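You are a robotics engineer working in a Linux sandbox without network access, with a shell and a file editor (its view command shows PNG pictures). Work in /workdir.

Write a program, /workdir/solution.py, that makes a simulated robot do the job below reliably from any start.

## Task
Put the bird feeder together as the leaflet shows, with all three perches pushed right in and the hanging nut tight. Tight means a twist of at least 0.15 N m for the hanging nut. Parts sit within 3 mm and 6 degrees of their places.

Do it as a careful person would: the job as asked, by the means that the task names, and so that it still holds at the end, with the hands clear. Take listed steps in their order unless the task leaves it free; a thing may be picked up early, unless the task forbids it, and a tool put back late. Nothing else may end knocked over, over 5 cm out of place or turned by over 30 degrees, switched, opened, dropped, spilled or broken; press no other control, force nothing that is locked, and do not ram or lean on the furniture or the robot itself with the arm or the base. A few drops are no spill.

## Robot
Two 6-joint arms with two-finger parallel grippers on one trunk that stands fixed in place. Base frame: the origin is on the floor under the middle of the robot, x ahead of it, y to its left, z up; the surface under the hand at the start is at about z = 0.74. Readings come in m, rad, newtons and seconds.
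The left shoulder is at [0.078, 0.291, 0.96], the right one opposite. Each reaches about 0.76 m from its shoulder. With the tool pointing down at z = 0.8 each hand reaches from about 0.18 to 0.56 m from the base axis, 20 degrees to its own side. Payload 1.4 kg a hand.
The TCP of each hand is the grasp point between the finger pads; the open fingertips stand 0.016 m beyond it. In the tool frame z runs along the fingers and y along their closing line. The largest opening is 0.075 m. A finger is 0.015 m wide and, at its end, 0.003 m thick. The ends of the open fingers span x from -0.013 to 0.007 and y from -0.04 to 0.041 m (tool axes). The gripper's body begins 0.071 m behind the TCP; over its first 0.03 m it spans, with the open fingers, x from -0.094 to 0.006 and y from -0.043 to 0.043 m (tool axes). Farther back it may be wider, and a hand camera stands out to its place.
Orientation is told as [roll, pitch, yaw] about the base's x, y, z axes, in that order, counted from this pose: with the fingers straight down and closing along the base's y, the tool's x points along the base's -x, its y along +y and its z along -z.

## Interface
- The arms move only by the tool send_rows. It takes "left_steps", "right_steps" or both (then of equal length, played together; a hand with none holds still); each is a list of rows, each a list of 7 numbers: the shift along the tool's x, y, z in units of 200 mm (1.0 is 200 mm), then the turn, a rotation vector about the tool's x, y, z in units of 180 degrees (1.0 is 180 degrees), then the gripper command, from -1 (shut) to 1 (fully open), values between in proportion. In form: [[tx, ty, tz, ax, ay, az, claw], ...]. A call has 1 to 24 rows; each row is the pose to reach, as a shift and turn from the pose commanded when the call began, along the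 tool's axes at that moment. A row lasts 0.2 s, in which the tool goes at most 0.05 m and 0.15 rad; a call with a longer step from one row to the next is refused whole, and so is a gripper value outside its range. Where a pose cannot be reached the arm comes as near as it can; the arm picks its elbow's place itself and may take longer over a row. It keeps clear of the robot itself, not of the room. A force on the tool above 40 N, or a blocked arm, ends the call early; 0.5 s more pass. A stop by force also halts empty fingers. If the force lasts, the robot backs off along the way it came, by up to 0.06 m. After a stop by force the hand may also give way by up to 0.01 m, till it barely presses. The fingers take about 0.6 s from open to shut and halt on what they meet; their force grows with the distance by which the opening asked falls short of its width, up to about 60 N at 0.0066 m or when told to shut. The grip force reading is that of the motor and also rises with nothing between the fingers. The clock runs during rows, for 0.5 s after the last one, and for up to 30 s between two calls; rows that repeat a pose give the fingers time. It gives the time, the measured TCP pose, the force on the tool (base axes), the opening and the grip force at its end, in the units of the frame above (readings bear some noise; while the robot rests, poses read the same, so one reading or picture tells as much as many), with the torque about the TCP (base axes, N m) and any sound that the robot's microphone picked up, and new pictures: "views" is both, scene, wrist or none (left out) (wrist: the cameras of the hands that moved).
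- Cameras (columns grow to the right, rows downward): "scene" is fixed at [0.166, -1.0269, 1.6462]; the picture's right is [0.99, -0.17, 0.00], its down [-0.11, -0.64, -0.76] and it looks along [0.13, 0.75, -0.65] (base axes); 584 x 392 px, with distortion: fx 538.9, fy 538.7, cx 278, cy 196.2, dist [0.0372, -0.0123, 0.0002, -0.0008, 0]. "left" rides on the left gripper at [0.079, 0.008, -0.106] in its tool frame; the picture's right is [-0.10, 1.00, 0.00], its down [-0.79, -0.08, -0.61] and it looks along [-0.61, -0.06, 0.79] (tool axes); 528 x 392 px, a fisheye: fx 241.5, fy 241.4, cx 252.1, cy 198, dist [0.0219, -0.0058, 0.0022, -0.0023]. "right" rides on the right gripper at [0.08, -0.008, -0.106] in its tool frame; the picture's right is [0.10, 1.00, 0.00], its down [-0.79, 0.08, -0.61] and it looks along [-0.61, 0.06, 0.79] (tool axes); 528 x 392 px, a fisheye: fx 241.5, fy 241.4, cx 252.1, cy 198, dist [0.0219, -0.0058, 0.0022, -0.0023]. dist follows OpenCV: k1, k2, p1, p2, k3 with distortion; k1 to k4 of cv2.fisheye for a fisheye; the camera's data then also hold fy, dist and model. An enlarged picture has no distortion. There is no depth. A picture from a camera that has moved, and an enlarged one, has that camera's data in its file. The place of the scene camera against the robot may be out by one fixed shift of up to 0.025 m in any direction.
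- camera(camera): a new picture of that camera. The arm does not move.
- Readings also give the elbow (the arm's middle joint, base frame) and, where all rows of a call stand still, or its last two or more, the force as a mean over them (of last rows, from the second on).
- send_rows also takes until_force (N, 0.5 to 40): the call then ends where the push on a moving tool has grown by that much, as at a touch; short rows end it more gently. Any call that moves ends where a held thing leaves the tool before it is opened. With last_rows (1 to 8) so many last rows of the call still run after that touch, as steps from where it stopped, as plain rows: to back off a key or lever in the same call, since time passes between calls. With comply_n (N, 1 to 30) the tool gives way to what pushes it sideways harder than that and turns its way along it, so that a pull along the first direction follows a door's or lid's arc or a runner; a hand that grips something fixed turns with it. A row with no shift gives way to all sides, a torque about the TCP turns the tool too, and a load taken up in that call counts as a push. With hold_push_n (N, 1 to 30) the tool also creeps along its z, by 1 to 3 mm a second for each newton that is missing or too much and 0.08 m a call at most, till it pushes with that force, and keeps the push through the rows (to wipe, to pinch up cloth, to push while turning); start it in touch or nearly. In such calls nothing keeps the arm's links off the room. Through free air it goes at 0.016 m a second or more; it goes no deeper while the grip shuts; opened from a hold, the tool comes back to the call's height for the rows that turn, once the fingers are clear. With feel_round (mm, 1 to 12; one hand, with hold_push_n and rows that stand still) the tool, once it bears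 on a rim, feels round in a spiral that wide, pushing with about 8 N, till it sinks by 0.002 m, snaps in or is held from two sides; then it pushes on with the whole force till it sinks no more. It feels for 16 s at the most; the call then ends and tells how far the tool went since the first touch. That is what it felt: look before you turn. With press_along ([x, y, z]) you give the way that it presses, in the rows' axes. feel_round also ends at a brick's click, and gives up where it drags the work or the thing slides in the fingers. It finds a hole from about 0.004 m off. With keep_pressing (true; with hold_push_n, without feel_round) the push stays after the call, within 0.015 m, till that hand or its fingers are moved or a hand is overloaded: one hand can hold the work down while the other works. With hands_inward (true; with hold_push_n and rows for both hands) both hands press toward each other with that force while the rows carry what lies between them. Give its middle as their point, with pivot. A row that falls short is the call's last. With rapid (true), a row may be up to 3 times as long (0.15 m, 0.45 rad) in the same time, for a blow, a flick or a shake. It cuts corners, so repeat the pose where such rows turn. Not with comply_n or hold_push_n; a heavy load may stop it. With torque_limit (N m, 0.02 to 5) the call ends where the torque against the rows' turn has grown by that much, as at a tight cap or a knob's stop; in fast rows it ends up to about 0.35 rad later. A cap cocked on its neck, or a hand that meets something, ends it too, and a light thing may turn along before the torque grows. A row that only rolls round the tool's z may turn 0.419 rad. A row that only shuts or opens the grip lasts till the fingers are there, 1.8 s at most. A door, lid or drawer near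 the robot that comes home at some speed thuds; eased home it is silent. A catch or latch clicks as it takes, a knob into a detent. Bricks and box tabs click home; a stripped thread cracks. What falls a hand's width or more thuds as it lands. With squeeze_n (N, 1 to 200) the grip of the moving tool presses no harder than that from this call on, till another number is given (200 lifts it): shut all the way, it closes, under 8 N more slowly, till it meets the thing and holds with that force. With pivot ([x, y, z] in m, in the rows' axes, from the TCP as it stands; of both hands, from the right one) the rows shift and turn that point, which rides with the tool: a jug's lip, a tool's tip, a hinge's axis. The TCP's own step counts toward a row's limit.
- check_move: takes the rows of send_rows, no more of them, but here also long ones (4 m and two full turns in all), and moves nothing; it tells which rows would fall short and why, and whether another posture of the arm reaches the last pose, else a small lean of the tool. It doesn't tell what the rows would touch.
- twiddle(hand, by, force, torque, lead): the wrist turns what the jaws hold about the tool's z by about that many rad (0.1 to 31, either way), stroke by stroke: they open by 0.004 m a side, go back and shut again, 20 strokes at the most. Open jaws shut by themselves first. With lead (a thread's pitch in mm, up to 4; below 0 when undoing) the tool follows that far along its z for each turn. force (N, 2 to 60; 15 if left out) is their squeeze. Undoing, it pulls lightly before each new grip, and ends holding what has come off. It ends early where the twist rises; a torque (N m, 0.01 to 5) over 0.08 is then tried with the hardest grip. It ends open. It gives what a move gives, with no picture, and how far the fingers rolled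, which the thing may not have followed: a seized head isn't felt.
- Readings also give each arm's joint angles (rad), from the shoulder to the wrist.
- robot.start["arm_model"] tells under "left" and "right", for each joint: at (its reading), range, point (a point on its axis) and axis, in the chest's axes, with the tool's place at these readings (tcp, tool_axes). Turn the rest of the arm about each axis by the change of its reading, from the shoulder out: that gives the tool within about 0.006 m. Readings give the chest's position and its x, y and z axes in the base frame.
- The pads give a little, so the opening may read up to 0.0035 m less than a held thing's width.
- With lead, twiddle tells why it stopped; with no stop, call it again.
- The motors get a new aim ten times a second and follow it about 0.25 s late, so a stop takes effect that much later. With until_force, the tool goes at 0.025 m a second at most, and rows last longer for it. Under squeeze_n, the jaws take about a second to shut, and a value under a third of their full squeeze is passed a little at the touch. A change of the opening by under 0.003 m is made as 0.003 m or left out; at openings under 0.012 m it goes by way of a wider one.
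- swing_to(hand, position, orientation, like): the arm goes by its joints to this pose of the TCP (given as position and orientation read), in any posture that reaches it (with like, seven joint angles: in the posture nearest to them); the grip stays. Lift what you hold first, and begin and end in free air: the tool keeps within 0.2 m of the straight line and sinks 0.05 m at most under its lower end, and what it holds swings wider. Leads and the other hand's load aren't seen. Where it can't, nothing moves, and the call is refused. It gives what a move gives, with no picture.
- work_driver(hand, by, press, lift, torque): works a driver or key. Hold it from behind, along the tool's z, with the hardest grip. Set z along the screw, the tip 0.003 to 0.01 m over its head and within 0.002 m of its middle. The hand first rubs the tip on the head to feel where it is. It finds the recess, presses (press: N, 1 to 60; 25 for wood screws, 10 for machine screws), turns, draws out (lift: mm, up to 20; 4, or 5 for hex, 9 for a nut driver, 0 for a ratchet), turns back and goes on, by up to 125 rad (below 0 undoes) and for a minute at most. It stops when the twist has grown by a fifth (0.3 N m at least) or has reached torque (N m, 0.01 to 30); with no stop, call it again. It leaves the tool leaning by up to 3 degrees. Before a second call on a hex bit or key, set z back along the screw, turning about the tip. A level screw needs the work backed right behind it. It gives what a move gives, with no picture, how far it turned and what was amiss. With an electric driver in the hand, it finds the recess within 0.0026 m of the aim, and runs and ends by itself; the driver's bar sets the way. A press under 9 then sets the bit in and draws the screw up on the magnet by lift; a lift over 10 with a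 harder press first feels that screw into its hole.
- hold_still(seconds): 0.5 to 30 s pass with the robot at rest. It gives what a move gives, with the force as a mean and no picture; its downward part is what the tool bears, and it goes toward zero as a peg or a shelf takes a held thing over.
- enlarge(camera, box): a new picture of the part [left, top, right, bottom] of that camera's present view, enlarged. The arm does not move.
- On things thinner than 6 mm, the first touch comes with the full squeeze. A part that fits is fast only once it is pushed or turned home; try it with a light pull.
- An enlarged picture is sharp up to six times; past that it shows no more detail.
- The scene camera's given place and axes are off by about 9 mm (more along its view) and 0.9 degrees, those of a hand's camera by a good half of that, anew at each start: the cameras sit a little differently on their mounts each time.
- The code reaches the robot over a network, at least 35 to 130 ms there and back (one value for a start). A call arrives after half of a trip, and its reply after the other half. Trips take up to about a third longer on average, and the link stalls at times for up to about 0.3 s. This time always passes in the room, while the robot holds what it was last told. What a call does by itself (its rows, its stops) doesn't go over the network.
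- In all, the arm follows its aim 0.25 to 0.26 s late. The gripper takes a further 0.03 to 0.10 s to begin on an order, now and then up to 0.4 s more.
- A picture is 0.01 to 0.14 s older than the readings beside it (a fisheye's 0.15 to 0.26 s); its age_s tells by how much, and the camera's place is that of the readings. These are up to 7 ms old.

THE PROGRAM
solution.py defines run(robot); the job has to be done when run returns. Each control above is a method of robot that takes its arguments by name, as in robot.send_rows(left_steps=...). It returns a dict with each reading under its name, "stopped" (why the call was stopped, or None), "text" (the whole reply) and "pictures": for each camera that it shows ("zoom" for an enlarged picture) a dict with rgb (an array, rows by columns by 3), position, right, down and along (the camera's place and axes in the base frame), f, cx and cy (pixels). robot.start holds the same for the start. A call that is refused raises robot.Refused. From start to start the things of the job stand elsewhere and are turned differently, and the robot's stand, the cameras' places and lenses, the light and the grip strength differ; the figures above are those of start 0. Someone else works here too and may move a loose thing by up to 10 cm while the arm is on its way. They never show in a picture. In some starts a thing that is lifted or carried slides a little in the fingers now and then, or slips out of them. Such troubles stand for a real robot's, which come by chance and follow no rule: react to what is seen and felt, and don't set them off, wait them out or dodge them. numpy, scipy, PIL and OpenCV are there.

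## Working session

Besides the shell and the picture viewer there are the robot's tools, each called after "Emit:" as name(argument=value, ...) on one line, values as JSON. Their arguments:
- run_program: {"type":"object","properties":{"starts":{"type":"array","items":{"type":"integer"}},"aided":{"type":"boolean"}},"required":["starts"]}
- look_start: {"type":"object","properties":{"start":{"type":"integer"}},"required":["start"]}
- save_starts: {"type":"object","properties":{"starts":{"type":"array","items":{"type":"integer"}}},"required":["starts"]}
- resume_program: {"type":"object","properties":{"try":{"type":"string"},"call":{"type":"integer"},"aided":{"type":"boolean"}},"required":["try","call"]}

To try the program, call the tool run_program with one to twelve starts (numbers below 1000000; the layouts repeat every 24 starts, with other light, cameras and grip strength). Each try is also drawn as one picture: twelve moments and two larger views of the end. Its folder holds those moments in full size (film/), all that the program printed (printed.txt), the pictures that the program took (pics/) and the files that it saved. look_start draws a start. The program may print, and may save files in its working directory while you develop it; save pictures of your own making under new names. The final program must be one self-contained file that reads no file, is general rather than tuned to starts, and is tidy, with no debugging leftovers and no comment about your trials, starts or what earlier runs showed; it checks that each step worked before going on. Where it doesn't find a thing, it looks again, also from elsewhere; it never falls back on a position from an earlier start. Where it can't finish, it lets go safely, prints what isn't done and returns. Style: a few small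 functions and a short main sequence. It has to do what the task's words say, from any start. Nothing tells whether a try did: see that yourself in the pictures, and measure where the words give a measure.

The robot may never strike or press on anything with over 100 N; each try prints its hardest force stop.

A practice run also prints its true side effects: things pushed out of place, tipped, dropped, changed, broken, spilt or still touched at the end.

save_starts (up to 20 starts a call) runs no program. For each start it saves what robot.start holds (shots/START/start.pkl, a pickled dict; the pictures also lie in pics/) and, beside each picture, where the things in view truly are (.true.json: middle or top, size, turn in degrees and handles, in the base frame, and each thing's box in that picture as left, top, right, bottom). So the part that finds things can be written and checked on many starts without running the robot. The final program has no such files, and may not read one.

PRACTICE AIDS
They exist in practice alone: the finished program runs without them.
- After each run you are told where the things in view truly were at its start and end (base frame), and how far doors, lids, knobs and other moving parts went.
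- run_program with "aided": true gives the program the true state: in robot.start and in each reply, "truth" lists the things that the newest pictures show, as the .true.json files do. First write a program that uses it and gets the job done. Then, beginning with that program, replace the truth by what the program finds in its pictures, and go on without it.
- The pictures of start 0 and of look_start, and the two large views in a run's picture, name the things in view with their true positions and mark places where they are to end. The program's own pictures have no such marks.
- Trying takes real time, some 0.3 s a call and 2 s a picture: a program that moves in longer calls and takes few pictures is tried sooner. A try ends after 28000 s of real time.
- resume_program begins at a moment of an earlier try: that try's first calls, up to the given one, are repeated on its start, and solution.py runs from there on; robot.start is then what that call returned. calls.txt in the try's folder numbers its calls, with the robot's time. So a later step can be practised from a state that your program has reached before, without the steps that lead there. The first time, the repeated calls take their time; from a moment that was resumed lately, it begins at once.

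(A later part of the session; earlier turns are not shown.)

```bash
cd /workdir && cat src/a_geometry.py src/b_belief.py
```

```text
"""Puts the bird feeder together with two arms, guided by the cameras on the hands.

One Kalman filter holds the errors of both arms and cameras and the poses of all parts. It is fed by
fitting drawings of the parts to the edges in enlarged pictures. Grips and paths are planned on it.

Lengths are in metres, but in the drawings in millimetres. A pose is a 4x4 matrix, and most helpers
take stacks of poses too. A twist is a shift and a rotation vector, about the pose's own origin.
"""
from contextlib import suppress

import cv2
import numpy as np
from numpy import array, pi
from numpy.linalg import inv, solve
from scipy.linalg import block_diag
from scipy.sparse.csgraph import dijkstra
from scipy.spatial import ConvexHull
from scipy.spatial.distance import cdist
from scipy.spatial.transform import Rotation

MM, DEG = 1e-3, pi / 180
X, Y, Z = np.eye(3)
SAME = np.eye(4)
TABLE, BOARD = 0.74, 0.749                     # heights of their tops
BOARD_SIZE = array([0.34, 0.84])
FINGERS_DOWN = np.diag([-1.0, 1, -1, 1])
OPEN = 0.075


class Trouble(Exception):
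    """A step did not work out."""


class Slip(Trouble):
    """A part has slipped out of the fingers."""


class Cramped(Trouble):
    """No plan has the room or the reach that it needs."""


# ---------------------------------------------------------------- geometry

def norm(v):
    return np.linalg.norm(v, axis=-1)


def unit(v):
    return v / (norm(v)[..., None] + 1e-12)


def wrap(angle, period=2 * pi):
    return (angle + period / 2) % period - period / 2


def rot(v):
    return Rotation.from_rotvec(np.reshape(v, (-1, 3))).as_matrix().reshape(np.shape(v) + (3,))


def frame(at=(0, 0, 0), turn=(0, 0, 0)):
    at, turn = np.broadcast_arrays(array(at, float), array(turn, float))
    pose = np.tile(SAME, at.shape[:-1] + (1, 1))
    pose[..., :3, :3], pose[..., :3, 3] = rot(np.array(turn)), at
    return pose


def shift(axis, length):
    return frame(at=np.multiply.outer(length, axis))


def spin(axis, angle):
    return frame(turn=np.multiply.outer(angle, axis))


def chain(*stacks):
    """Every product of one pose from each stack."""
    result = SAME[None]
    for stack in stacks:
        result = (result[:, None] @ np.reshape(stack, (1, -1, 4, 4))).reshape(-1, 4, 4)
    return result


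def apply(pose, points):
    return points @ np.swapaxes(pose[..., :3, :3], -1, -2) + (pose[:3, 3] if pose.ndim == 2 else pose[..., None, :3, 3])


def nudge(pose, twist):
    return frame(pose[:3, 3] + twist[..., :3], twist[..., 3:]) @ frame(-pose[:3, 3]) @ pose


def twist_between(start, end):
    turn = Rotation.from_matrix(end[..., :3, :3] @ np.swapaxes(start[..., :3, :3], -1, -2)).as_rotvec()
    return np.concatenate([end[..., :3, 3] - start[..., :3, 3], turn], -1)


def lever(offset):
    """Turns a twist about one point into the same twist about a point at this offset."""
    matrix = np.eye(6)
    matrix[:3, 3:] = np.cross(offset, np.eye(3))
    return matrix


def both(pose):
    """The pose's rotation, for both halves of a twist."""
    return np.kron(np.eye(2), pose[:3, :3])


def spread(*sigmas):
    """Covariance of a twist from six deviations in millimetres and degrees."""
    return np.diag((array(sigmas) * np.repeat([MM, DEG], 3)) ** 2)


def best(choices):
    """Of tuples that begin with a mark, the one with the highest."""
    return max(choices, key=lambda choice: choice[0])


def angles(count):
    return np.arange(count) * 2 * pi / count


def along(first, last, count):
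    return first + (last - first) * (np.arange(count)[:, None] + 0.5) / max(count, 1)


# ---------------------------------------------------------------- drawings

class Lathe:
    """A solid of revolution from its (radius, height) outline, drawn counter-clockwise."""

    def __init__(self, outline, pose=SAME):
        self.pose, self.back = pose, inv(pose)
        self.a = array(outline, float) * MM
        self.b = np.roll(self.a, -1, 0)
        self.normal = unit(self.b - self.a)[:, ::-1] * [1, -1]
        self.real = self.a[:, 0] + self.b[:, 0] > 0

    def edges(self, eye, step):
        """Points on rims and silhouettes, their tangents and outward directions, and which are sharp."""
        eye = apply(self.back, eye)
        bearing, found = np.arctan2(eye[1], eye[0]), []
        for a, b, n, before, real in zip(self.a, self.b, self.normal, np.roll(self.normal, 1, 0), self.real):
            if a[0] > 0:
                t = bearing + angles(int(np.clip(2 * pi * a[0] / step, 12, 120)))
                out, bisector = np.c_[np.cos(t), np.sin(t), 0 * t], unit(n + before)
                found.append((out * a[0] + Z * a[1], np.cross(Z, out), out * bisector[0] + Z * bisector[1],
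                              np.full(len(t), n @ before < 0.9)))
            cosine = (a[0] - n[1] * (eye[2] - a[1]) / n[0]) / (norm(eye[:2]) + 1e-9) if abs(n[0]) > 1e-3 else 2
            if real and abs(cosine) < 1:
                p = along(a, b, int(norm(b - a) / step + 0.6))
                for t in bearing + np.arccos(cosine) * array([1, -1]):
                    out, one = array([np.cos(t), np.sin(t), 0]), np.ones((len(p), 1))
                    found.append((p[:, :1] * out + p[:, 1:] * Z, one * (Z * n[0] - out * n[1]),
                                  one * (out * n[0] + Z * n[1]), np.ones(len(p), bool)))
        points, tangents, outward, sharp = map(np.concatenate, zip(*found))
        return apply(self.pose, points), tangents @ self.back[:3, :3], outward @ self.back[:3, :3], sharp

    def hit(self, eye, rays):
        """How far along each ray the solid is first met, in ray lengths."""
        p, d = apply(self.back, eye), rays @ self.pose[:3, :3]
        a, b, n = self.a[self.real], self.b[self.real], self.normal[self.real]
        nr, nz = n.T
        k, m = (a * n).sum(1) - nz * p[2], nz * d[:, 2:]
        dd, pd, pp = (d[:, :2] ** 2).sum(1)[:, None], (d[:, :2] @ p[:2])[:, None], p[:2] @ p[:2]
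        with np.errstate(all="ignore"):
            root = nr * np.sqrt(k * k * dd + 2 * k * m * pd + m * m * pp - nr * nr * (pp * dd - pd * pd))
            t = (np.stack([root, -root]) - nr * nr * pd - k * m) / (nr * nr * dd - m * m)
            r, z = np.sqrt(pp + 2 * t * pd + t * t * dd) - a[:, 0], p[2] + t * d[:, 2:] - a[:, 1]
            within = (z * nr >= r * nz) & (z * nr - r * nz <= norm(b - a)) & (abs(r * nr + z * nz) < 1e-6)
            return np.where(within & (t > 0), t, np.inf).min((0, 2))


class Hull:
    """A convex solid from its corners."""

    def __init__(self, corners, pose=SAME):
        corners = apply(pose, array(corners, float) * MM)
        hull = ConvexHull(corners)
        self.planes, normal = hull.equations, hull.equations[:, :3]
        self.lines = [(*corners[np.delete(face, k)], unit(normal[i] + normal[j]), normal[i] @ normal[j] < 0.85)
                      for i, face in enumerate(hull.simplices) for k, j in enumerate(hull.neighbors[i])
                      if j > i and normal[i] @ normal[j] < 0.9999]

    def edges(self, eye, step):
        found = []
        for a, b, outward, sharp in self.lines:
            p = along(a, b, int(norm(b - a) / step + 0.6))
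            one = np.ones((len(p), 1))
            found.append((p, one * unit(b - a), one * outward, np.full(len(p), sharp)))
        return tuple(map(np.concatenate, zip(*found)))

    def hit(self, eye, rays):
        slope = rays @ self.planes[:, :3].T
        with np.errstate(all="ignore"):
            t = -(self.planes[:, :3] @ eye + self.planes[:, 3]) / slope
        near, far = np.where(slope < 0, t, -np.inf).max(1), np.where(slope > 0, t, np.inf).min(1)
        return np.where((near < far) & (near > 0), near, np.inf)


def box(xs, ys, zs):
    return [(x, y, z) for x in xs for y in ys for z in zs]


def first_hit(solids, pose, eye, rays):
    eye, rays = apply(inv(pose), eye), rays @ pose[:3, :3]
    return np.min([solid.hit(eye, rays) for solid in solids], 0)


class Kind:
    """What is known of a part: its drawing, cylinders round it, how its colour stands out from grey,
    its pose at rest, the tilts at which it may lie after a fall, the turn after which it repeats,
    the height at which its drawing is cut off, and the radius in pixels up to which that is true to it."""

    def __init__(self, name, solids, bulk, colour, rest=SAME, falls=(), period=0.0, clear=False, cut=-1.0, detail=200):
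        self.name, self.solids, self.colour, self.bulk = name, solids, array(colour), [cylinder(*c) for c in bulk]
        self.rest, self.falls, self.period, self.clear, self.cut = rest, array(falls) * DEG, period, clear, cut
        self.detail = detail
        self.skin = np.concatenate([cylinder_points(*c[:4]) for c in self.bulk])
        self.middle = (self.skin.min(0) + self.skin.max(0)) / 2 * Z
        self.radius = norm(self.skin - self.middle).max()

    def lying(self, tilt):
        """The pose at this tilt in which it touches the ground below its middle."""
        pose = spin(Y, tilt) @ frame(-self.middle)
        outline = np.vstack([solid.edges(X, 2 * MM)[0] for solid in self.solids])
        return shift(Z, -apply(pose, outline)[:, 2].min()) @ pose


def cylinder(radius, low, high, pose=SAME, bore=-1000):
    return pose, radius * MM, low * MM, high * MM, bore * MM


def cylinder_points(pose, radius, low, high):
    t = angles(int(radius / 0.003) + 4)
    heights = np.linspace(low, high, int((high - low) / 0.02) + 2)
    return apply(pose, array([(radius * np.cos(a), radius * np.sin(a), z) for a in t for z in heights]))


THIRDS = spin(Z, angles(3))
LYING = spin(Y, pi / 2)
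FLOOR, ROD_TOP = 13.5 * MM, 182 * MM
SOCKETS, PORTS = (THIRDS @ shift(Z, height * MM) @ LYING for height in (24, 41))
EYE = shift(Z, 27.6 * MM) @ LYING

DISH = Kind("dish",
            [Lathe([(0, 0), (65.5, 0), (68.4, 24.2), (72.8, 24.2), (72.8, 24.3), (68.4, 24.3), (62.7, 13.5),
                    (0, 13.5)]),
             Lathe([(0, 13.5), (3, 13.5), (3, 180.8), (1.8, 182), (0, 182)])]
            + [Hull(box((31, 43.7), (s * 3.6, s * 8.5), (13.5, 19.2)) + box((31, 43.7), (s * 5.5,), (20.8,)), third)
               for third in THIRDS for s in (1, -1)],
            [(73, 0, 13), (73, 13, 22, SAME, 62), (3, 13, 182)], (0, 1.12, 0.1), period=2 * pi / 3)
CONE = Kind("cone", [Lathe([(3.6, 0), (19, 0), (19, 12), (6.5, 27), (3.6, 27)])],
            [(19, 0, 14), (13, 14, 27)], (0, -0.53, 2.27), falls=(0, 90, 130, 180))
COLLAR = Kind("collar",
              [Lathe([(20.4, 0), (28, 0), (28, 50), (23.8, 50), (23.8, 57), (22.8, 59), (20.3, 59)])]
              + [Lathe([(0, 24), (7.9, 24), (7.9, 48), (5.5, 48), (4, 46.5), (4, 29), (0, 29)], s) for s in SOCKETS]
              + [Lathe([(0, 26), (7, 26), (7, 28.7), (5.5, 28.7), (5.5, 28.4), (0, 28.4)], port) for port in PORTS]
              + [Hull(box((25, 43.8), (-2.6, 2.6), (0, 20)), third) for third in THIRDS],
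              [(28, 0, 50), (24, 50, 59)] + [(8, 27, 48, s) for s in SOCKETS], (0, 1.36, 0.06),
              falls=(0, -30, -90, 180), period=2 * pi / 3)
PERCH = Kind("perch", [Lathe([(0, 0), (2.8, 0), (4, 1.2), (4, 18), (6, 18), (6, 72), (4, 74), (0, 74)])],
             [(6, 0, 74)], (0.8, -0.45, 0.69), shift(Z, 14 * MM) @ LYING @ shift(Z, -37 * MM), (90, 72, 108), 2 * pi)
TUBE = Kind("tube", [Lathe([(24.4, 0), (27.3, 0), (27.3, 85), (24.4, 85)])], [(27.5, 0, 85)], (0, 0.19, -0.04),
            falls=(0, 90), clear=True, detail=80)
ROOF = Kind("roof", [Lathe([(3.4, 0), (55, 0), (55, 1.9), (28.8, 13), (12.6, 18), (12.6, 32.7), (3.4, 32.7)])],
            [(55, 0, 6), (42, 6, 13), (28, 13, 18), (13, 18, 33)], (0, -1.37, 1.41), falls=(0, 25, 144, 180))
NUT = Kind("nut",
           [Lathe([(3.4, 0), (12, 0), (12.9, 1), (12.9, 11), (12, 12), (8.85, 12), (8.85, 14), (7.1, 16), (3.4, 16)]),
            Lathe(np.c_[11.85 + 2.55 * np.cos(angles(16)), 2.55 * np.sin(angles(16))], EYE)],
           [(13, 0, 14), (14.5, -2.6, 2.6, EYE)], (0, -0.55, 1.34),
           shift(Z, 9 * MM) @ spin(Y, 110 * DEG) @ shift(Z, -21 * MM), (110, 0), 2 * pi, detail=120)
CRADLES = Kind("cradles", [], [(11, z, z + 6, shift(X, 9 * MM)) for z in (20, 60.5)], (0, 0, 0))
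LUGS = Kind("lugs", DISH.solids[2:], [(44, 13.5, 21)], (0, 0, 0), period=DISH.period)
ROD = Kind("rod", [Lathe([(0, -41), (2.95, -41), (2.95, -1), (1.9, 0), (0, 0)])], [(3, -40, 0)], (0, 0, 0), cut=-0.04)
TIPS = Kind("fingertips",
            [Hull(box((6, -6), (s * 37.5, s * 39.8), (16,)) + box((6,), (s * 37.5, s * 44.9), (-11.4,))
                  + box((-26.9,), (s * 37.5, s * 39.8), (-11.4,))) for s in (1, -1)],
            [(18, -46, 46, spin(X, pi / 2))], (-1, 0, 0), cut=-0.011)

# The hand, drawn a little too large for what it hides, and as spheres (x, y, z, radius) for what it may touch.
FINGER = [Hull(box((-10, 9), (-1, 4), (18,)) + box((-44, 9), (-1, 17), (-32,))),
          Hull(box((-44, 9), (0, 17), (-32,)) + box((-96, 9), (0, 31), (-58, -72)))]
FINGERS = {1: FINGER, -1: [Hull(box((-10, 9), (1, -4), (18,)) + box((-44, 9), (1, -17), (-32,))),
                           Hull(box((-44, 9), (0, -17), (-32,)) + box((-96, 9), (0, -31), (-58, -72)))]}
PALM = [Hull(box((-96, 9), (-46, 46), (-68, -100))), Hull(box((-78, -10), (-34, 34), (-100, -210))),
        Hull(box((62, 106), (-24, 24), (-112, -134)))]
FINGER_BALLS = array([(-4, 2, 13, 3), (4, 2, 13, 3), (-7, 2, 3, 4), (3, 2, 3, 4), (-14, 4, -9, 6), (1, 4, -9, 6),
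                      (-23, 6, -22, 9), (-2, 6, -22, 9), (-37, 10, -38, 12), (-5, 10, -38, 12), (-82, 14, -62, 13),
                      (-57, 14, -56, 15), (-32, 14, -56, 15), (-8, 14, -58, 15)]) * MM
PALM_BALLS = array([(x, y, -87, 18) for x in (-77, -44, -11) for y in (-27, 0, 27)]
                   + [(-44, 0, -125, 33), (-44, 0, -166, 42), (0, 0, -128, 8), (20, 0, -125, 8), (40, 0, -122, 8),
                      (58, 0, -119, 8), (85, 0, -114, 25)]) * MM


# ---------------------------------------------------------------- what is believed

class Body:
    """Something with a pose, kept in its parent's frame, and with six errors in the filter."""
    size = 6

    def __init__(self, belief, parent=None, local=SAME):
        self.belief, self.parent, self.local = belief, parent, local
        self.errors = belief.add(self)

    @property
    def pose(self):
        return self.local if self.parent is None else self.parent.pose @ self.local

    def jacobian(self):
        """The twist of this body for each error in the filter."""
        result = np.zeros((6, len(self.belief.cov)))
        result[:, self.errors] = np.eye(6)
        if self.parent is None:
            return result
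        offset = self.pose[:3, 3] - self.parent.pose[:3, 3]
        return both(self.parent.pose) @ result + lever(offset) @ self.parent.jacobian()

    def seen_from(self, other):
        return self.jacobian() - lever(self.pose[:3, 3] - other.pose[:3, 3]) @ other.jacobian()

    def correct(self, change):
        self.local = nudge(self.local, change)

    def place(self, parent, local, doubt, pivot=None):
        """Forgets what was known, and takes this pose with this covariance."""
        self.parent, self.local = parent, local
        self.belief.cov[self.errors] = self.belief.cov[:, self.errors] = 0
        self.loosen(doubt, pivot)

    def loosen(self, doubt, pivot=None):
        """Adds a covariance, which may be given about a pivot: a pose in the parent's frame."""
        change = np.eye(self.size) if pivot is None else lever(self.local[:3, 3] - pivot[:3, 3]) @ both(pivot)
        self.belief.cov[self.errors, self.errors] += change @ doubt @ change.T

    def attach(self, parent):
        """Lets the body ride on another, or on nothing, from now on, from where it is."""
        change = np.eye(len(self.belief.cov))
        change[self.errors] = both(parent.pose).T @ self.seen_from(parent) if parent else self.jacobian()
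        self.belief.cov = change @ self.belief.cov @ change.T
        self.parent, self.local = parent, inv(parent.pose) @ self.pose if parent else self.pose


class Belief:
    """An extended Kalman filter over the errors of all bodies."""

    def __init__(self):
        self.bodies, self.cov = [], np.zeros((0, 0))

    def add(self, body):
        self.bodies.append(body)
        self.cov = np.pad(self.cov, (0, body.size))
        return slice(len(self.cov) - body.size, len(self.cov))

    def update(self, jacobian, doubt, twist, information):
        """Takes in a twist that was fitted under the prior `doubt`, with the information that the fit added."""
        cross = self.cov @ jacobian.T
        change = cross @ solve(doubt, twist)
        self.cov = self.cov - cross @ solve(np.eye(6) + information @ doubt, information) @ cross.T
        self.cov = (self.cov + self.cov.T) / 2 + np.diag((0.05 * change) ** 2)
        for body in self.bodies:
            body.correct(change[body.errors])


class Part(Body):
    def __init__(self, belief, kind, parent=None, local=SAME):
        super().__init__(belief, parent, local)
        self.kind, self.known, self.strayed, self.picked_at = kind, False, False, None

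    @property
    def middle(self):
        return apply(self.pose, self.kind.middle)

    def rest(self, x, y, yaw, off):
        """Takes the part to rest on the board about here."""
        lean = 0.05 if self.kind.rest is SAME else 3
        height = {PERCH: 4, NUT: 1}.get(self.kind, 0.1)
        self.place(None, frame((x, y, BOARD), Z * yaw) @ self.kind.rest,
                   spread(off, off, height, lean, lean, 10 if self.kind.period else 0.1))
        self.known = True

    def rest_again(self, off):
        """Takes the part to rest on the board below where it was last believed."""
        self.rest(*spot_of(self.pose, self.kind), off)

    def lose(self):
        """Notes that the part is not where it was believed, and may have fallen."""
        self.rest_again(30)
        self.known, self.strayed = False, len(self.kind.falls) > 0

    def rides_on(self, body):
        return self is body or self.parent is body or isinstance(self.parent, Part) and self.parent.rides_on(body)


def spot_of(pose, kind):
    """The x, y and yaw of a part that rests on the board."""
    x, y, _ = pose[:3, 0 if kind.rest is SAME else 2]
    return array([*apply(pose, kind.middle)[:2], np.arctan2(y, x)])


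def turned(axis, start, end):
    return np.arctan2(np.cross(start, end) @ axis, (start * end).sum(-1) - (start @ axis) * (end @ axis))


class Linkage:
    """The six joints of an arm as the robot itself reckons them."""

    def __init__(self, start, side):
        model, real = start["arm_model"][side], [0, 1, 3, 4, 5, 6]
        chest, origin = array(start["chest axes"]), array(start["chest position"])
        self.zero, self.limits = array(model["at"])[real], array(model["range"])[real]
        self.points, self.axes = array(model["point"])[real] @ chest + origin, unit(array(model["axis"])[real] @ chest)
        self.tool = frame(array(model["tcp"]) @ chest + origin,
                          Rotation.from_matrix((array(model["tool_axes"]) @ chest).T).as_rotvec())
        to_wrist = np.linalg.lstsq(np.c_[self.axes[4], -self.axes[5]], self.points[5] - self.points[4], rcond=None)[0]
        self.wrist = self.points[4] + to_wrist[0] * self.axes[4]
        self.ahead = np.cross(self.axes[1], Z)

    def links(self, joints):
        """How far each link has moved from where it was at the zero readings."""
        moves = frame(self.points, self.axes * (joints - self.zero)[..., None]) @ frame(-self.points)
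        for k in range(1, 6):
            moves[..., k, :, :] = moves[..., k - 1, :, :] @ moves[..., k, :, :]
        return moves

    def forward(self, joints):
        return self.links(joints)[..., 5, :, :] @ self.tool

    def inverse(self, pose):
        """The joint angles, elbow up, for a pose of the tool; not a number where it is too far."""
        move, across = pose @ inv(self.tool), self.axes[1]
        wrist = move[..., :3, :3] @ self.wrist + move[..., :3, 3]
        swing = turned(Z, self.ahead, wrist - self.points[0])
        rest = rot(np.multiply.outer(-swing, Z)) @ move[..., :3, :3]
        pointing = rest @ self.axes[5]
        pitch = turned(across, np.cross(across, self.axes[5]), np.cross(across, pointing))
        rest = rot(np.multiply.outer(-pitch, across)) @ rest
        bend = turned(self.axes[4], self.axes[5], rest @ self.axes[5])
        rest = rot(np.multiply.outer(-bend, self.axes[4])) @ rest
        roll = turned(self.axes[5], across, rest @ across)
        shoulder, elbow, knuckle, hand = (complex((p - self.points[0]) @ self.ahead, p[2])
                                          for p in (*self.points[1:4], self.wrist))
        goal = norm((wrist - self.points[0])[..., :2]) + 1j * wrist[..., 2] - (hand - knuckle) * np.exp(-1j * pitch)
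        a, b, c = abs(elbow - shoulder), abs(knuckle - elbow), abs(goal - shoulder)
        with np.errstate(invalid="ignore"):
            upper = (goal - shoulder) / c * a * np.exp(1j * np.arccos((a * a + c * c - b * b) / (2 * a * c)))
            lift = -np.angle(upper / (elbow - shoulder))
            fold = -np.angle((goal - shoulder - upper) / (knuckle - elbow)) - lift
            joints = self.zero + np.stack([swing * self.axes[0, 2], lift, fold, pitch - lift - fold, bend, roll], -1)
            return self.limits.mean(1) + wrap(joints - self.limits.mean(1))

    def screws(self, joints, point):
        """The twist at this point of the tool for a turn of each joint."""
        moves = self.links(joints)
        axes = (moves[..., :3, :3] @ self.axes[..., None])[..., 0]
        through = (moves[..., :3, :3] @ self.points[..., None])[..., 0] + moves[..., :3, 3]
        point = moves[..., 5, :3, :3] @ apply(self.tool, point) + moves[..., 5, :3, 3]
        return np.concatenate([np.cross(axes, point[..., None, :] - through), axes], -1)


class Hand(Body):
    """Where a hand truly is. Its errors: shift of the base, joint offsets, sag, and play that changes with moves."""
    size = 21
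    OFFSETS, SAG, PLAY = slice(3, 9), slice(9, 15), slice(15, 21)
    PLAY_SIZE = array([0.08, 0.08, 0.08, 0.15, 0.15, 0.2]) * DEG
    WEIGHT_AT = array([-0.044, 0, -0.11])

    def __init__(self, belief, start, side):
        super().__init__(belief)
        self.side, self.linkage = side, Linkage(start, side)
        self.joints, self.gap = self.linkage.zero, OPEN
        self.values = np.zeros(self.size)
        self.values[self.SAG] = array([0, 0, 0, 3.5, 4, 0]) * DEG
        self.loosen(np.diag(np.r_[0.01, 0.008, 0.008, array([0.7, 0.7, 0.7, 3.5, 1.2, 3, 0, 2, 2, 2, 2, 1]) * DEG,
                                  self.PLAY_SIZE] ** 2))
        self.camera, self.tips = Body(belief), Part(belief, TIPS, self)
        self.lens = Picture(start["pictures"][side])
        self.mount = inv(tool_pose(start, side)) @ self.lens.read_pose
        self.camera.place(self, self.mount, spread(3, 3, 5, 0.5, 0.5, 0.5), self.mount)

    def load(self, joints):
        return -self.linkage.screws(joints, self.WEIGHT_AT)[..., 2]

    def bias(self, joints):
        return self.values[self.OFFSETS] + self.values[self.PLAY] + self.values[self.SAG] * self.load(joints)

    def pose_at(self, joints):
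        return frame(self.values[:3]) @ self.linkage.forward(joints + self.bias(joints))

    def joints_for(self, pose):
        """The readings at which the hand truly is at this pose."""
        true = self.linkage.inverse(frame(-self.values[:3]) @ pose)
        return true - self.bias(np.nan_to_num(true) - self.values[self.OFFSETS])

    @property
    def pose(self):
        return self.local

    def jacobian(self):
        screws = self.linkage.screws(self.joints + self.bias(self.joints), np.zeros(3)).T
        result = np.zeros((6, len(self.belief.cov)))
        result[:, self.errors] = np.c_[np.eye(6)[:, :3], screws, screws * self.load(self.joints), screws]
        return result

    def correct(self, change):
        self.values = self.values + change
        self.local = self.pose_at(self.joints)

    def read(self, pose):
        """Takes a new reading of the tool's pose; the play is forgotten as far as the arm has moved."""
        joints = self.linkage.inverse(pose)
        if np.isfinite(joints).all():
            play = np.arange(len(self.belief.cov))[self.errors][self.PLAY]
            kept = np.exp(-abs(joints - self.joints).max() / 0.3)
            self.belief.cov[play] *= kept
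            self.belief.cov[:, play] *= kept
            self.belief.cov[play, play] += (1 - kept ** 2) * self.PLAY_SIZE ** 2
            self.values[self.PLAY] *= kept
            self.joints = joints
        self.local = self.pose_at(self.joints)

    def solids(self):
        return [(FINGERS[s], self.pose @ shift(Y, s * self.gap / 2)) for s in (1, -1)] + [(PALM, self.pose)]


def tool_pose(readings, side):
    turn = Rotation.from_euler("xyz", readings[side + "_orientation"]).as_rotvec()
    return frame(readings[side + "_position"], turn) @ FINGERS_DOWN
```

```bash
cd /workdir && cat src/c_vision.py src/d_arm.py
```

```text
# ---------------------------------------------------------------- seeing

MIX = np.float32([(1 / 3, -2.5, 1), (1 / 3, 2.5, 1), (1 / 3, 0, -2)])      # from red, green and blue to features


class Picture:
    """A picture with its lens, and the camera's pose as the robot reads it."""

    def __init__(self, data):
        self.rgb, self.bend = data["rgb"], data["dist"] if data.get("model") == "fisheye" else None
        self.focal, self.centre = array([data["f"], data.get("fy", data["f"])]), array([data["cx"], data["cy"]]) - 0.5
        self.size = array(self.rgb.shape[1::-1])
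        axes = Rotation.from_matrix(array([data["right"], data["down"], data["along"]]).T)
        self.read_pose = frame(data["position"], axes.as_rotvec())

    def pixels(self, points):
        """Where points in the camera's frame show."""
        if self.bend is None:
            return points[..., :2] / np.maximum(points[..., 2:], 1e-4) * self.focal + self.centre
        angle = np.arctan2(norm(points[..., :2]), points[..., 2])[..., None]
        return unit(points[..., :2]) * angle * np.polyval([*self.bend[::-1], 1], angle ** 2) * self.focal + self.centre

    def shows(self, points):
        pixels = self.pixels(points)
        return ((pixels > 3) & (pixels < self.size - 4)).all(-1) & (unit(points)[..., 2] > 0.45)


def sample(image, pixels):
    return cv2.remap(image, pixels.astype(np.float32), None, cv2.INTER_LINEAR, borderMode=cv2.BORDER_REPLICATE)


def soften(rgb):
    return cv2.GaussianBlur(rgb.astype(np.float32), (0, 0), 0.8) + 12


def features(rgb):
    """Log brightness and two log colour ratios."""
    return np.log(soften(rgb)) @ MIX


class Crop:
    """The surroundings of a part in a picture, as a camera turned toward the part would see them."""

    def __init__(self, picture, kind, pose, margin):
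        sight = apply(pose, kind.middle)
        self.turn = Rotation.align_vectors(Z, unit(sight))[0].as_matrix()
        reach = min(kind.radius / norm(sight), 0.9)
        native = picture.focal[0] / unit(sight)[2]
        self.focal = min(native, kind.detail / reach)
        self.size, self.half = reach * self.focal, int(min((reach + margin / norm(sight)) * self.focal, 320))
        rows, columns = np.mgrid[-self.half:self.half + 1, -self.half:self.half + 1] / self.focal
        smooth = cv2.GaussianBlur(picture.rgb.astype(np.float32), (0, 0), 0.4 * native / self.focal - 0.2)
        self.rgb = sample(smooth, picture.pixels(np.dstack([columns, rows, 1 + 0 * rows]) @ self.turn))
        self.picture, self.soft, self.features = picture, soften(self.rgb), features(self.rgb)

    def pixels(self, points):
        points = points @ self.turn.T
        return points[..., :2] / np.maximum(points[..., 2:], 1e-4) * self.focal + self.half

    def shows(self, points):
        return self.picture.shows(points) & (abs(self.pixels(points) - self.half) < self.half - 2).all(-1)

    def rates(self, pose, points):
        """How the pixels of a part's points move with each twist of the part."""
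        points = apply(pose, points)
        rates = np.stack([self.pixels(points + axis * 1e-6) - self.pixels(points) for axis in (X, Y, Z)], -1) / 1e-6
        return np.concatenate([rates, np.cross((points - pose[:3, 3])[:, None], rates)], -1)

    def slopes(self, colour, scale):
        """Per pixel of the shrunk crop: the direction of any edge, and the way in which this colour fades."""
        small = cv2.resize(self.features, None, fx=scale, fy=scale, interpolation=cv2.INTER_AREA)
        gx, gy = (cv2.Sobel(small, -1, *order, scale=1 / 8) for order in ((1, 0), (0, 1)))
        floor = 0.01 + 0.025 * norm(colour)
        power = (gx ** 2 + gy ** 2).sum(-1) + floor ** 2
        cx, cy = gx @ unit(colour), gy @ unit(colour)
        fade = np.sqrt(cx ** 2 + cy ** 2 + (2 * floor) ** 2)
        maps = [(gx ** 2 - gy ** 2).sum(-1) / power, 2 * (gx * gy).sum(-1) / power, -cx / fade, -cy / fade]
        return cv2.GaussianBlur(np.dstack(maps).astype(np.float32), (0, 0), 0.8)


class Edges:
    """The edges of a part that a crop should show, in the part's frame. Poses are in the camera's frame."""

    def __init__(self, crop, kind, pose, blockers, spacing):
        eye = inv(pose)[:3, 3]
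        step = max(norm(eye - kind.middle) / crop.focal * spacing, 0.6 * MM)
        points, tangents, outward, sharp = map(np.concatenate, zip(*[s.edges(eye, step) for s in kind.solids]))
        open_view = kind.clear | (first_hit(kind.solids, SAME, eye, points + outward * 0.12 * MM - eye) > 0.9995)
        points, tangents, sharp = points[open_view], tangents[open_view], sharp[open_view]
        sideways = unit(np.cross(points - eye, tangents))
        free = [np.isinf(first_hit(kind.solids, SAME, eye, points + s * sideways * 0.35 * MM - eye)) for s in (1, -1)]
        side = free[0].astype(int) - free[1]
        keep = (sharp & kind.colour.any() | (side != 0)) & (points[:, 2] > kind.cut)
        keep &= norm(np.cross(unit(points - eye), tangents)) > 0.15
        rays, whole = apply(pose, points), max(keep.sum(), 1)
        keep &= crop.shows(rays)
        for solids, at in blockers:
            keep &= first_hit(solids, at, np.zeros(3), rays) > 1
        self.crop, self.enough = crop, keep.sum() > max(15, 0.12 * whole)
        self.points, self.outermost = points[keep], side[keep] != 0
        self.outline = self.outermost & kind.colour.any()
        self.tangents = tangents[keep] * np.where(side[keep] < 0, -1, 1)[:, None]

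    def project(self, pose):
        """The edges' pixels, and their normals in the crop, outward on the outline."""
        pixels = self.crop.pixels(apply(pose, self.points))
        ahead = unit(self.crop.pixels(apply(pose, self.points + self.tangents * 1e-4)) - pixels)
        return pixels, ahead[:, ::-1] * [-1, 1]

    def template(self, pose):
        """The edges' pixels, and the weights with which a crop's slopes there add up to a score."""
        pixels, normals = self.project(pose)
        nx, ny = normals.T
        weights = np.c_[nx * nx - ny * ny, 2 * nx * ny, normals * self.outline[:, None]]
        return pixels, (weights / (len(pixels) + self.outline.sum() + 10)).astype(np.float32)

    def match(self, pose, reach, colour):
        """The likeliest step in the crop across each edge: its pixel, the normal, and a weight."""
        pixels, normals = self.project(pose)
        offsets = np.arange(-reach - 2, reach + 2.1, 0.5)
        line = pixels[:, None] + normals[:, None] * offsets[:, None]
        profile = sum(sample(self.crop.soft, line + normals[:, None, ::-1] * [k, -k]) for k in (-1.5, 0, 1.5))
        profile = profile / profile.mean(1, keepdims=True) @ MIX      # a logarithm would draw edges to their dark side
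        slope, offsets = (profile[:, 4:] - profile[:, :-4]) / 2, offsets[3:-3]
        fading = -slope @ unit(colour)
        tinted = np.hypot(slope[..., 0] / 2, np.where(fading > 0, fading, fading / 2)) * np.where(fading > 0, 1, 0.6)
        strength = np.where(self.outline[:, None], tinted, norm(slope))
        before, here, after = strength[:, :-2], strength[:, 1:-1], strength[:, 2:]
        score = ((here > before) & (here >= after)) * here / (here + 0.06) * np.exp(-(offsets / reach) ** 2)
        best = np.arange(len(pixels)), score.argmax(1)
        before, here, after = before[best], here[best], after[best]
        found = offsets[best[1]] + np.clip((after - before) / (4 * here - 2 * (before + after) + 1e-9), -1, 1) / 2
        faint = np.clip(0.05 * norm(colour), 0.01, 0.02)
        return pixels + normals * found[:, None], normals, (score[best] > 0) * here ** 2 / (here ** 2 + faint ** 2)


def scan(crop, kind, poses, doubt, blockers):
    """Slides the edges of each pose over the crop; gives the index of the best, it shifted, and the doubt left."""
    rates, scale = crop.rates(poses[0], kind.middle[None])[0], min(1, 45 / crop.size)
    scatter = rates @ doubt @ rates.T + np.eye(2) * (2 / scale) ** 2
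    gain = doubt @ rates.T @ inv(scatter)
    reach = int(min(3 * np.sqrt(scatter.trace()) * scale, 70))
    maps = np.pad(crop.slopes(kind.colour, scale), ((reach, reach + 1), (reach, reach + 1), (0, 0)))
    moves = np.dstack(np.meshgrid(*[np.arange(-reach, reach + 1) / scale] * 2))
    scores = np.tile(-0.004 * (moves @ inv(scatter) * moves).sum(-1), (len(poses), 1, 1))
    for pose, score in zip(poses, scores):
        for pixel, weights in zip(*Edges(crop, kind, pose, blockers, 3 / scale).template(pose)):
            u, v = ((pixel + 0.5) * scale).astype(int)
            score += maps[v:v + 2 * reach + 1, u:u + 2 * reach + 1] @ weights
    best, v, u = np.unravel_index(scores.argmax(), scores.shape)
    return best, nudge(poses[best], gain @ moves[v, u]), doubt - gain @ rates @ doubt


def sift(crop, kind, pose, doubt, blockers):
    """Tries many poses round this one, keeps to the best of them, and narrows down."""
    dice = np.random.default_rng(0)
    for size in (40, 70, 120):
        scale = min(1, size / crop.size)
        maps, edges = crop.slopes(kind.colour, scale), Edges(crop, kind, pose, blockers, 3 / scale)
        for _ in range(3 * edges.enough):
            twists = dice.multivariate_normal(np.zeros(6), doubt, 250, check_valid="ignore", method="eigh")
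            pixels = crop.pixels(apply(nudge(pose, twists), edges.points))
            scores = (sample(maps, (pixels + 0.5) * scale - 0.5) * edges.template(pose)[1]).sum((1, 2))
            elite = twists[np.argsort(-scores)[:20]]
            pose, doubt = nudge(pose, elite.mean(0)), np.cov(elite.T) + 0.2 * doubt
    return pose


def fit(crop, kind, pose, prior, doubt, blockers):
    """Pulls a pose onto the crop's edges, allowing that the outline shows a little swollen or shrunk.
    Gives the pose, the information gained, and the share of edges that agree."""
    trust, swell = block_diag(inv(doubt), 4), 0.0
    for reach in (5, 4, 3, 2):
        edges = Edges(crop, kind, pose, blockers, 5)
        if not edges.enough:
            return pose, 0 * doubt, 0.0
        found, normals, weights = edges.match(pose, reach, kind.colour)
        for width in np.maximum(reach * array([0.4, 0.25, 0.2, 0.2]), 0.5):
            misses = ((crop.pixels(apply(pose, edges.points)) - found) * normals).sum(1) + swell * edges.outermost
            rates = np.c_[(crop.rates(pose, edges.points) * normals[..., None]).sum(1), edges.outermost]
            pull = rates.T * 0.1 * weights / (width ** 2 + misses ** 2)
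            step = -solve(pull @ rates + trust, pull @ misses + trust @ np.r_[twist_between(prior, pose), swell])
            pose, swell = nudge(pose, step[:6]), swell + step[6]
    gained = pull @ rates
    gained -= np.outer(gained[6], gained[6]) / (gained[6, 6] + trust[6, 6])
    return pose, gained[:6, :6], np.average((abs(misses) < 1.2) * weights, weights=0.3 + edges.outline)


GRID = np.dstack(np.meshgrid(np.arange(0.16, 0.78, 0.0025), np.arange(-0.6, 0.6, 0.0025), indexing="ij"))


def from_above(picture, camera, height, blockers, board):
    """The colour at each place of the grid at this height, the board's grey taken off; 9 where it doesn't show."""
    points = apply(inv(camera), np.dstack([GRID, np.full(GRID.shape[:2], BOARD + height)]))
    coarse = points[1::3, 1::3]
    hidden = np.any([first_hit(*blocker, np.zeros(3), coarse.reshape(-1, 3)) < 2 for blocker in blockers], 0)
    hidden = cv2.dilate(hidden.reshape(coarse.shape[:2]).astype(np.uint8), np.ones((2, 2)))
    shown = picture.shows(points) & (cv2.resize(hidden, GRID.shape[1::-1]) == 0)
    colour = sample(features(picture.rgb), picture.pixels(points))[..., 1:]
    for reach in (0.6, 0.3, 0.15):
        greyish = shown & (norm(colour) < reach) & (abs(GRID - board.mean(0)) < BOARD_SIZE / 2).all(-1)
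        colour = colour - (np.median(colour[greyish], 0) if greyish.any() else 0)
    return np.where(shown[..., None], colour, 9)


def surroundings(colour, board):
    """For each place of the grid, the usual colour to its left and right, the way that board and table run."""
    colour = np.where(abs(GRID[..., 1:] - board[:, 1].mean()) < BOARD_SIZE[1] / 2 - 0.06, colour, 9)
    beside = np.sort([np.roll(colour, step, 1) for step in range(-90, 91, 7)], 0)
    return np.take_along_axis(beside, (beside < 9).sum(0, keepdims=True) // 2, 0)[0] * (beside[0] < 9)


def colour_spots(colour, board, kind, mottled):
    """For each place of the grid, how much it looks like this part with grey round it, or if mottled any colour."""
    ground = surroundings(colour, board) * (kind is not DISH)
    tint, change = kind.colour[1:] - ground * (0.5 if kind.clear else 1), colour - ground
    strength = np.maximum(norm(tint), 0.5 * norm(kind.colour))
    share = (change * tint).sum(-1) / strength ** 2
    astray = (change * tint[..., ::-1] * [1, -1]).sum(-1) / strength / (0.04 + 0.08 * strength)
    alike = np.exp(-(np.log(np.maximum(share, 1e-3)) / 0.5) ** 2 / 2 - astray ** 2 / 2) * (colour[..., 0] < 9)
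    grey = norm(colour) < np.minimum(0.25, 0.6 * strength)
    plain = np.where(colour[..., 0] == 9, 0.5, np.where(mottled, 1 - alike, grey))
    inner = min(kind.bulk[0][1], 0.045) / 0.0025
    outer = (kind.bulk[0][1] if kind is DISH else kind.radius) / 0.0025 + 3
    distance = np.hypot(*np.mgrid[-40:41, -40:41])
    ring = (distance > outer) & (distance < outer + 4)
    length = 2.5 if kind is PERCH else 1
    body = cv2.GaussianBlur(alike, (0, 0), 0.6 * inner * length)
    return body * length ** 0.7 * cv2.filter2D(plain, -1, ring / ring.sum()) ** (1 if kind is DISH else 2)


# ---------------------------------------------------------------- moving

ARMS_APART = 0.035                                 # the robot itself keeps its arms about this far from each other
JOINT_CHOICES = np.arange(1, 64)[:, None] >> np.arange(6) & 1
STIFFNESS = array([80, 80, 80, 10, 10, 10])        # of the joints, in N m per rad


def shortest_way(nodes, is_open):
    """The open legs that lead from the first node to the second, if any; legs are tried only as they are needed."""
    cost, proven = cdist(nodes, nodes) + 0.2, set()
    for _ in range(400):
        before, way = dijkstra(cost, indices=0, return_predecessors=True)[1], [1]
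        while before[way[0]] >= 0:
            way.insert(0, before[way[0]])
        for a, b in set(zip(way, way[1:])) - proven:
            if not is_open(nodes[a], nodes[b]):
                cost[a, b] = cost[b, a] = 0
                break
            proven.add((a, b))
        else:
            return list(zip(nodes[way], nodes[way[1:]]))
    return []


class Arm(Hand):
    """Drives one arm. `aim` is where its motors are told to be; they stick within `friction` of it."""

    def __init__(self, bench, side):
        super().__init__(bench.belief, bench.robot.start, side)
        self.bench, self.claw, self.outward = bench, 1.0, 1 if side == "left" else -1
        self.read(tool_pose(bench.robot.start, side))
        self.aim, self.friction = self.joints, array([3, 8, 5.5, 6, 6.5, 6]) / 1000
< truncated lines 266-309 >
... efforts(self, path):
        """How many rows each step of a path of joint angles takes at the top speed."""
        steps = twist_between(self.linkage.forward(path[:-1]), self.linkage.forward(path[1:]))
        turns = abs(np.diff(path, axis=0)).max(1)
        return np.max([norm(steps[:, :3]) / 0.04, norm(steps[:, 3:]) / 0.12, turns / 0.17], 0)

    def follow(self, path, pace=1.0, push=None, rows=1, **options):
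        """Follows a dense path of joint angles at a share of the top speed, aiming ahead by each joint's friction.
        Where it is to touch something, `push` is the force on that. Tells whether a limit ended the move."""
        if not np.isfinite(path).all():
            raise Trouble("the %s arm cannot reach" % self.side)
        clock = np.r_[0, np.cumsum(self.efforts(path) / pace + 1e-9)]
        count = max(int(clock[-1]) + 1, rows)
        ticks = np.r_[0.4, np.arange(1, count), count - 0.4, count] if count > 1 else np.ones(1)
        marks = np.stack([np.interp(np.r_[0, ticks] / count * clock[-1], clock, joint) for joint in path.T], 1)
        lead, aims = self.aim - self.joints, [self.aim]
        for before, joints in zip(marks, marks[1:]):
            lead = np.where(abs(joints - before) > 0.0007, np.sign(joints - before) * self.friction, lead)
            step = array([aims[-1], joints + lead + (0 if push is None else self.strain(joints, push))])
            aims += list(np.linspace(*step, int(self.efforts(step)[0] / 1.15) + 2)[1:])
        aims = aims[1:] + aims[-1:] * (3 if count > 3 else 1)
        return any(self.send(aims[first:first + 22], push is not None or first + 22 < len(aims), **options)
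                   for first in range(0, len(aims), 22))

    def line(self, goal):
        """The joint angles along the straight way to this pose."""
        path = self.joints_for(nudge(self.pose, np.linspace(0, 1, 25)[:, None] * twist_between(self.pose, goal)))
        return np.vstack([self.joints, path[1:]])

    def glide(self, goal, pace=0.4, push=None):
        self.follow(self.line(goal), pace, push)

    def press(self, force):
        self.send([self.aim + share * self.strain(self.joints, force) for share in (0.3, 0.6, 1, 1)], True)

    def rebalance(self, force):
        """Adds this force for good, without moving."""
        aim = self.aim
        self.press(force)
        self.aim = aim

    def bear(self, weight):
        """Takes up or gives back a weight on the spot, as the soft joints would else sag or spring back."""
        if weight != self.burden:
            self.rebalance((weight - self.burden) * Z)
        self.burden = weight

    def settle(self, goal, within=MM, point=np.zeros(3), axis=Z):
        """Glides to a pose, and trims until this point of the tool is close to its place, above all across the axis.
        As each joint that moves lands a little off, it moves only those that are worth it.
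        Where it meets something firm, it eases off and stays."""
        weights = np.diag([1, 1, 1, 0.04, 0.04, 0.04]) - np.pad(0.55 * np.outer(axis, axis), (0, 3))
        stuck = 0
        for attempt in range(8):
            miss = weights @ twist_between(self.pose @ frame(point), goal @ frame(point))
            if norm(miss) < within * (1 + 0.06 * attempt) or stuck == 2:
                return
            rates = weights @ self.linkage.screws(self.joints, point).T * JOINT_CHOICES[:, None]
            turns = np.linalg.pinv(rates) @ miss
            costs = norm((rates @ turns[..., None])[..., 0] - miss) ** 2 + (rates ** 2).sum((1, 2)) * 0.003 ** 2
            start, lead = self.joints, self.aim - self.joints
            path = self.line(goal) if norm(miss) > 4 * MM else array([start, start + turns[costs.argmin()]])
            self.follow(path, 0.4)
            if norm(self.force) > 12:
                return self.rebalance(0.8 * self.force)
            left = weights @ twist_between(self.pose @ frame(point), goal @ frame(point))
            stuck = (stuck + 1) * (left @ miss > 0.7 * miss @ miss)
            way = np.sign(path[-1] - start) * (abs(path[-1] - start) > 0.0007)
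            short = np.clip((path[-1] - self.joints) * way, -0.01, 0.01) * (way * lead < 0)
            self.friction = np.clip(self.friction + 0.1 * short, 0.001, 0.016)

    def grip(self, gap, squeeze=30):
        """Opens the fingers to this gap, or shuts them with this force."""
        self.claw = float(np.clip(2 * gap / OPEN - 1, -1, 1))
        self.send([self.aim] * (3 if gap else 6), not gap, squeeze_n=squeeze)

    def balls(self, joints, gaps):
        """Spheres round hand and arm, some room to spare included: their centres for each posture, and radii."""
        links = frame(self.values[:3]) @ self.linkage.links(joints + self.bias(joints))
        finger = np.vstack([FINGER_BALLS + [0, gap / 2, 0, 0] for gap in gaps])
        hand = np.vstack([finger, finger * [1, -1, 1, 1], PALM_BALLS + [0, 0, 0, 0.002]])
        points, wrist = self.linkage.points, self.linkage.wrist
        forward = unit(points[4] - wrist)
        centres = [apply(links[:, 1], np.linspace(points[1], points[2], 4)[1:3]),
                   apply(links[:, 2], np.linspace(points[2], points[3], 5)),
                   apply(links[:, 3], array([wrist + 0.068 * forward, points[3] + 0.045 * forward])),
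                   apply(links[:, 5] @ self.linkage.tool, hand[:, :3])]
        return np.concatenate(centres, 1), np.r_[np.full(9, 0.052), hand[:, 3]]

    def clearance(self, joints, gaps=None, part=None):
        """For each posture, the least room round this arm with what it holds, or with these gaps at this part."""
        centres, radii = self.balls(joints, gaps or [self.gap])
        if self.held and part is None:
            skin = apply(inv(self.pose), np.vstack([apply(held.pose, held.kind.skin) for held in self.held]))
            centres = np.concatenate([centres, apply(self.pose_at(joints), skin)], 1)
            radii = np.r_[radii, np.zeros(len(skin))]
        room = np.minimum(self.bench.distance(centres, self.held + [part]), self.other.distance(centres) - ARMS_APART)
        upper_arm, offsets = centres[:, 1:2] - centres[:, :1], centres[:, 7:] - centres[:, :1]
        shares = np.clip((offsets * upper_arm).sum(-1) / norm(upper_arm) ** 2, -1, 2)
        room[:, 7:] = np.minimum(room[:, 7:], norm(offsets - shares[..., None] * upper_arm) - 0.044)
        return (room - radii).min(1)

    def distance(self, points):
        """How far points are from this arm."""
        centres, radii = self.balls(self.joints[None], [self.gap])
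        return (cdist(centres[0], points.reshape(-1, 3)) - radii[:, None]).min(0).reshape(points.shape[:-1])

    def leeway(self, joints):
        """How far each posture is from the joints' limits and from a stretched elbow."""
        low, high = self.linkage.limits.T
        to_limits = np.minimum(joints - low, high - joints).min(-1)
        return np.nan_to_num(np.minimum(to_limits, 0.43 * joints[..., 2] ** 2), nan=-1)

    def way_out(self, poses):
        """The freest short path away from one of these poses: up, back along the fingers, or toward the shoulder."""
        paths = []
        for pose in poses:
            back, home = -pose[:3, 2], unit((self.linkage.points[0] - pose[:3, 3]) * [1, 1, 0])
            paths += [self.joints_for(shift(unit(way), np.linspace(0, 0.045, 16)) @ pose)
                      for way in (Z, back, Z + back, 3 * Z + home, Z + home)]
        paths = [path for path in paths if self.leeway(path).min() > 0]
        if not paths:
            raise Trouble("the %s arm has no way out" % self.side)
        return max(paths, key=lambda path: np.minimum(self.clearance(path[::3]), 0.004).sum()
                   + 0.02 * min(self.leeway(path).min(), 0.1))

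    def withdraw(self):
        self.follow(self.way_out([self.pose]), 0.4)

    def rate(self, poses, gaps, part, slack=0.0):
        """Marks from 0 to 1 for each row of stations: 0 if one is out of reach or touches something.
        A plan that is under way may have some slack."""
        slack += self.bench.slack
        joints = self.joints_for(poses.reshape(-1, 4, 4)).reshape(poses.shape[:-2] + (6,))
        marks = np.clip((self.leeway(joints).min(-1) - 0.04 + 5 * slack) / 0.3, 0, 1) ** 0.5
        marks *= abs(np.diff(np.nan_to_num(joints), axis=-2)).max((-1, -2), initial=0) < 1
        for posture in self.shunned:
            marks *= 1 - 0.85 * np.exp(-(norm(np.nan_to_num(joints) - posture).min(-1) / 0.4) ** 2)
        for station in range(poses.shape[-3])[::-1]:
            alive = marks > 0
            if alive.any():
                room = self.clearance(joints[alive, station], gaps, part)
                marks[alive] *= np.clip((room - 0.002 + slack) / 0.01, 0, 1) ** 0.4
        return marks

    def levelled(self, joints, ups, heights=None):
        """These postures with the tool leant so that these directions in it point up, and at these heights."""
        poses = self.pose_at(joints)
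        poses[:, :3, :3] = rot(np.cross((poses[:, :3, :3] @ ups[..., None])[..., 0], Z)) @ poses[:, :3, :3]
        if heights is not None:
            poses[:, 2, 3] = heights
        return self.joints_for(poses)

    def route(self, goal, room, scatter):
        """The legs of a way to these joint angles that keeps this room, or as much as its ends allow.
        What is held stays level if it is to end so."""
        ends, dice = array([self.joints, goal]), self.bench.dice
        tips, tight = self.pose_at(ends), self.clearance(ends) - 0.002
        level = self.held and norm(tips[0, 2, :3] - tips[1, 2, :3]) < 0.2

        def is_free(path):
            away = cdist(self.pose_at(path)[:, :3, 3], tips[:, :3, 3])
            return self.clearance(path) >= np.minimum((tight + 0.15 * away).min(1), room)

        def between(a, b):
            path = np.linspace(a, b, int(abs(a - b).max() / 0.025) + 2)
            rows = np.linspace(*self.pose_at(array([a, b]))[:, 2], len(path))
            return self.levelled(path, unit(rows[:, :3]), rows[:, 3]) if level else path

        def is_open(a, b):
            path = between(a, b)
            return self.leeway(path).min() > min(self.leeway(ends).min() - 0.005, 0.05) and is_free(path).all()

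        if is_open(*ends):
            return [between(*ends)]
        mixed = ends[0] + dice.uniform(0, 1, (600, 6)) * (ends[1] - ends[0]) + dice.normal(0, scatter, (600, 6))
        for _ in range(2 * bool(level)):
            mixed = self.levelled(mixed[self.leeway(mixed) > 0], tips[0, 2, :3])
        nodes = np.vstack([self.joints_for(chain(shift(Z, 0.015 * np.arange(1, 9) ** 1.33), tips)), mixed])
        nodes = nodes[self.leeway(nodes) > 0.07]
        nodes = np.vstack([ends, nodes[is_free(nodes)][:90]])
        return [between(*leg) for leg in shortest_way(nodes, is_open)]

    def travel(self, goal):
        """Goes to a pose through free air."""
        if not self.try_travel(goal):
            self.shunned.append(np.nan_to_num(self.joints_for(goal)))
            raise Trouble("no free way for the %s arm" % self.side)

    def try_travel(self, goal):
        joints = self.joints_for(goal)
        possible = self.leeway(joints) > 0 and self.clearance(joints[None])[0] > -0.008
        for room, scatter in ((0.02, 0.3), (0.015, 0.6), (0.01, 0.2)) * int(possible):
            if legs := self.route(joints, room, scatter):
                for leg in legs:
                    self.follow(leg, 0.7 if self.held else 1)
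                return True
        return False


class Bench:
    """The robot, its arms, the parts, and the room round them."""
    PLATFORM = array([(-0.2, -0.44, 0.80), (0.168, 0.44, 0.862)])
    POST = array([(-0.025, -0.025, 0.8), (0.025, 0.025, 1.6)])
    SIDES = 0.56

    def __init__(self, robot):
        self.robot, self.belief, self.dice = robot, Belief(), np.random.default_rng(0)
        self.parts = [Part(self.belief, kind) for kind in (DISH, ROOF, COLLAR, CONE, TUBE, PERCH, PERCH, PERCH, NUT)]
        self.dish, self.roof, self.collar, self.cone, self.tube, *self.perches, self.nut = self.parts
        self.rod, self.lugs = Part(self.belief, ROD, self.dish, shift(Z, ROD_TOP)), Part(self.belief, LUGS, self.dish)
        self.arms = self.left, self.right = Arm(self, "left"), Arm(self, "right")
        self.cradles = [Part(self.belief, CRADLES) for _ in self.perches]
        self.board = array([(0.17, -0.5), (0.7, 0.5)])
        self.calibrated = False                    # until then, the arms stay above all parts
        self.good = 0.15                           # a plan with this mark is not worth moving things for
        self.slack = 0.0                           # by so much plans may eat into the room to spare

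    def outside(self, points):
        """How far points are beyond the board's edge."""
        return (abs(points[..., :2] - self.board.mean(0)) - np.ptp(self.board, axis=0) / 2).max(-1)

    def ground(self, points):
        """The height of the board, or of the table beside it, under these points."""
        return np.interp(self.outside(points), (-0.005, 0.012), (BOARD, TABLE))

    def room(self, points):
        """How far points are from the ground, the robot, the side tables, and the leaflet behind the board."""
        (x, y, z), foot = points.T, self.board[1, 0] + 0.015 if self.calibrated else 0.515
        for u, v, _ in (part.middle for part in self.parts if part.known and part.strayed):
            foot = np.maximum(foot, u + 0.03 - 3 * (y - v) ** 2)
        leaflet = np.maximum(0.9 * (foot - x) + 0.43 * (z - BOARD), z - 1.01)
        robot = [norm(points - np.clip(points, *corners)) for corners in (self.PLATFORM, self.POST)]
        floor = self.ground(points) if self.calibrated else BOARD + ROD_TOP
        return np.min([z - floor + 0.0015, leaflet, np.maximum(self.SIDES - abs(y), z - 0.98), *robot], 0)

    def distance(self, points, ignored=(), room=True):
        """How far points are from the parts and cradles where they were last seen, and from the room.
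        Long distances come out too short."""
        cylinders = [(part.pose @ pose, *sizes) for part in self.parts + self.cradles
                     if part not in ignored for pose, *sizes in part.kind.bulk]
        shape, points = points.shape[:-1], points.reshape(-1, 3)
        least = self.room(points) if room else np.full(len(points), np.inf)
        for pose, radius, low, high, bore in cylinders:
            away = cdist(apply(pose, Z[None] * (low + high) / 2), points)[0] - np.hypot(radius, (high - low) / 2)
            near = np.flatnonzero(away < np.minimum(least, 0.075))
            u, v, w = apply(inv(pose), points[near]).T
            out, beyond = np.maximum(np.hypot(u, v) - radius, bore - np.hypot(u, v)), np.maximum(low - w, w - high)
            away[near] = np.where((out > 0) & (beyond > 0), np.hypot(out, beyond), np.maximum(out, beyond))
            least = np.minimum(least, away)
        return least.reshape(shape)
```

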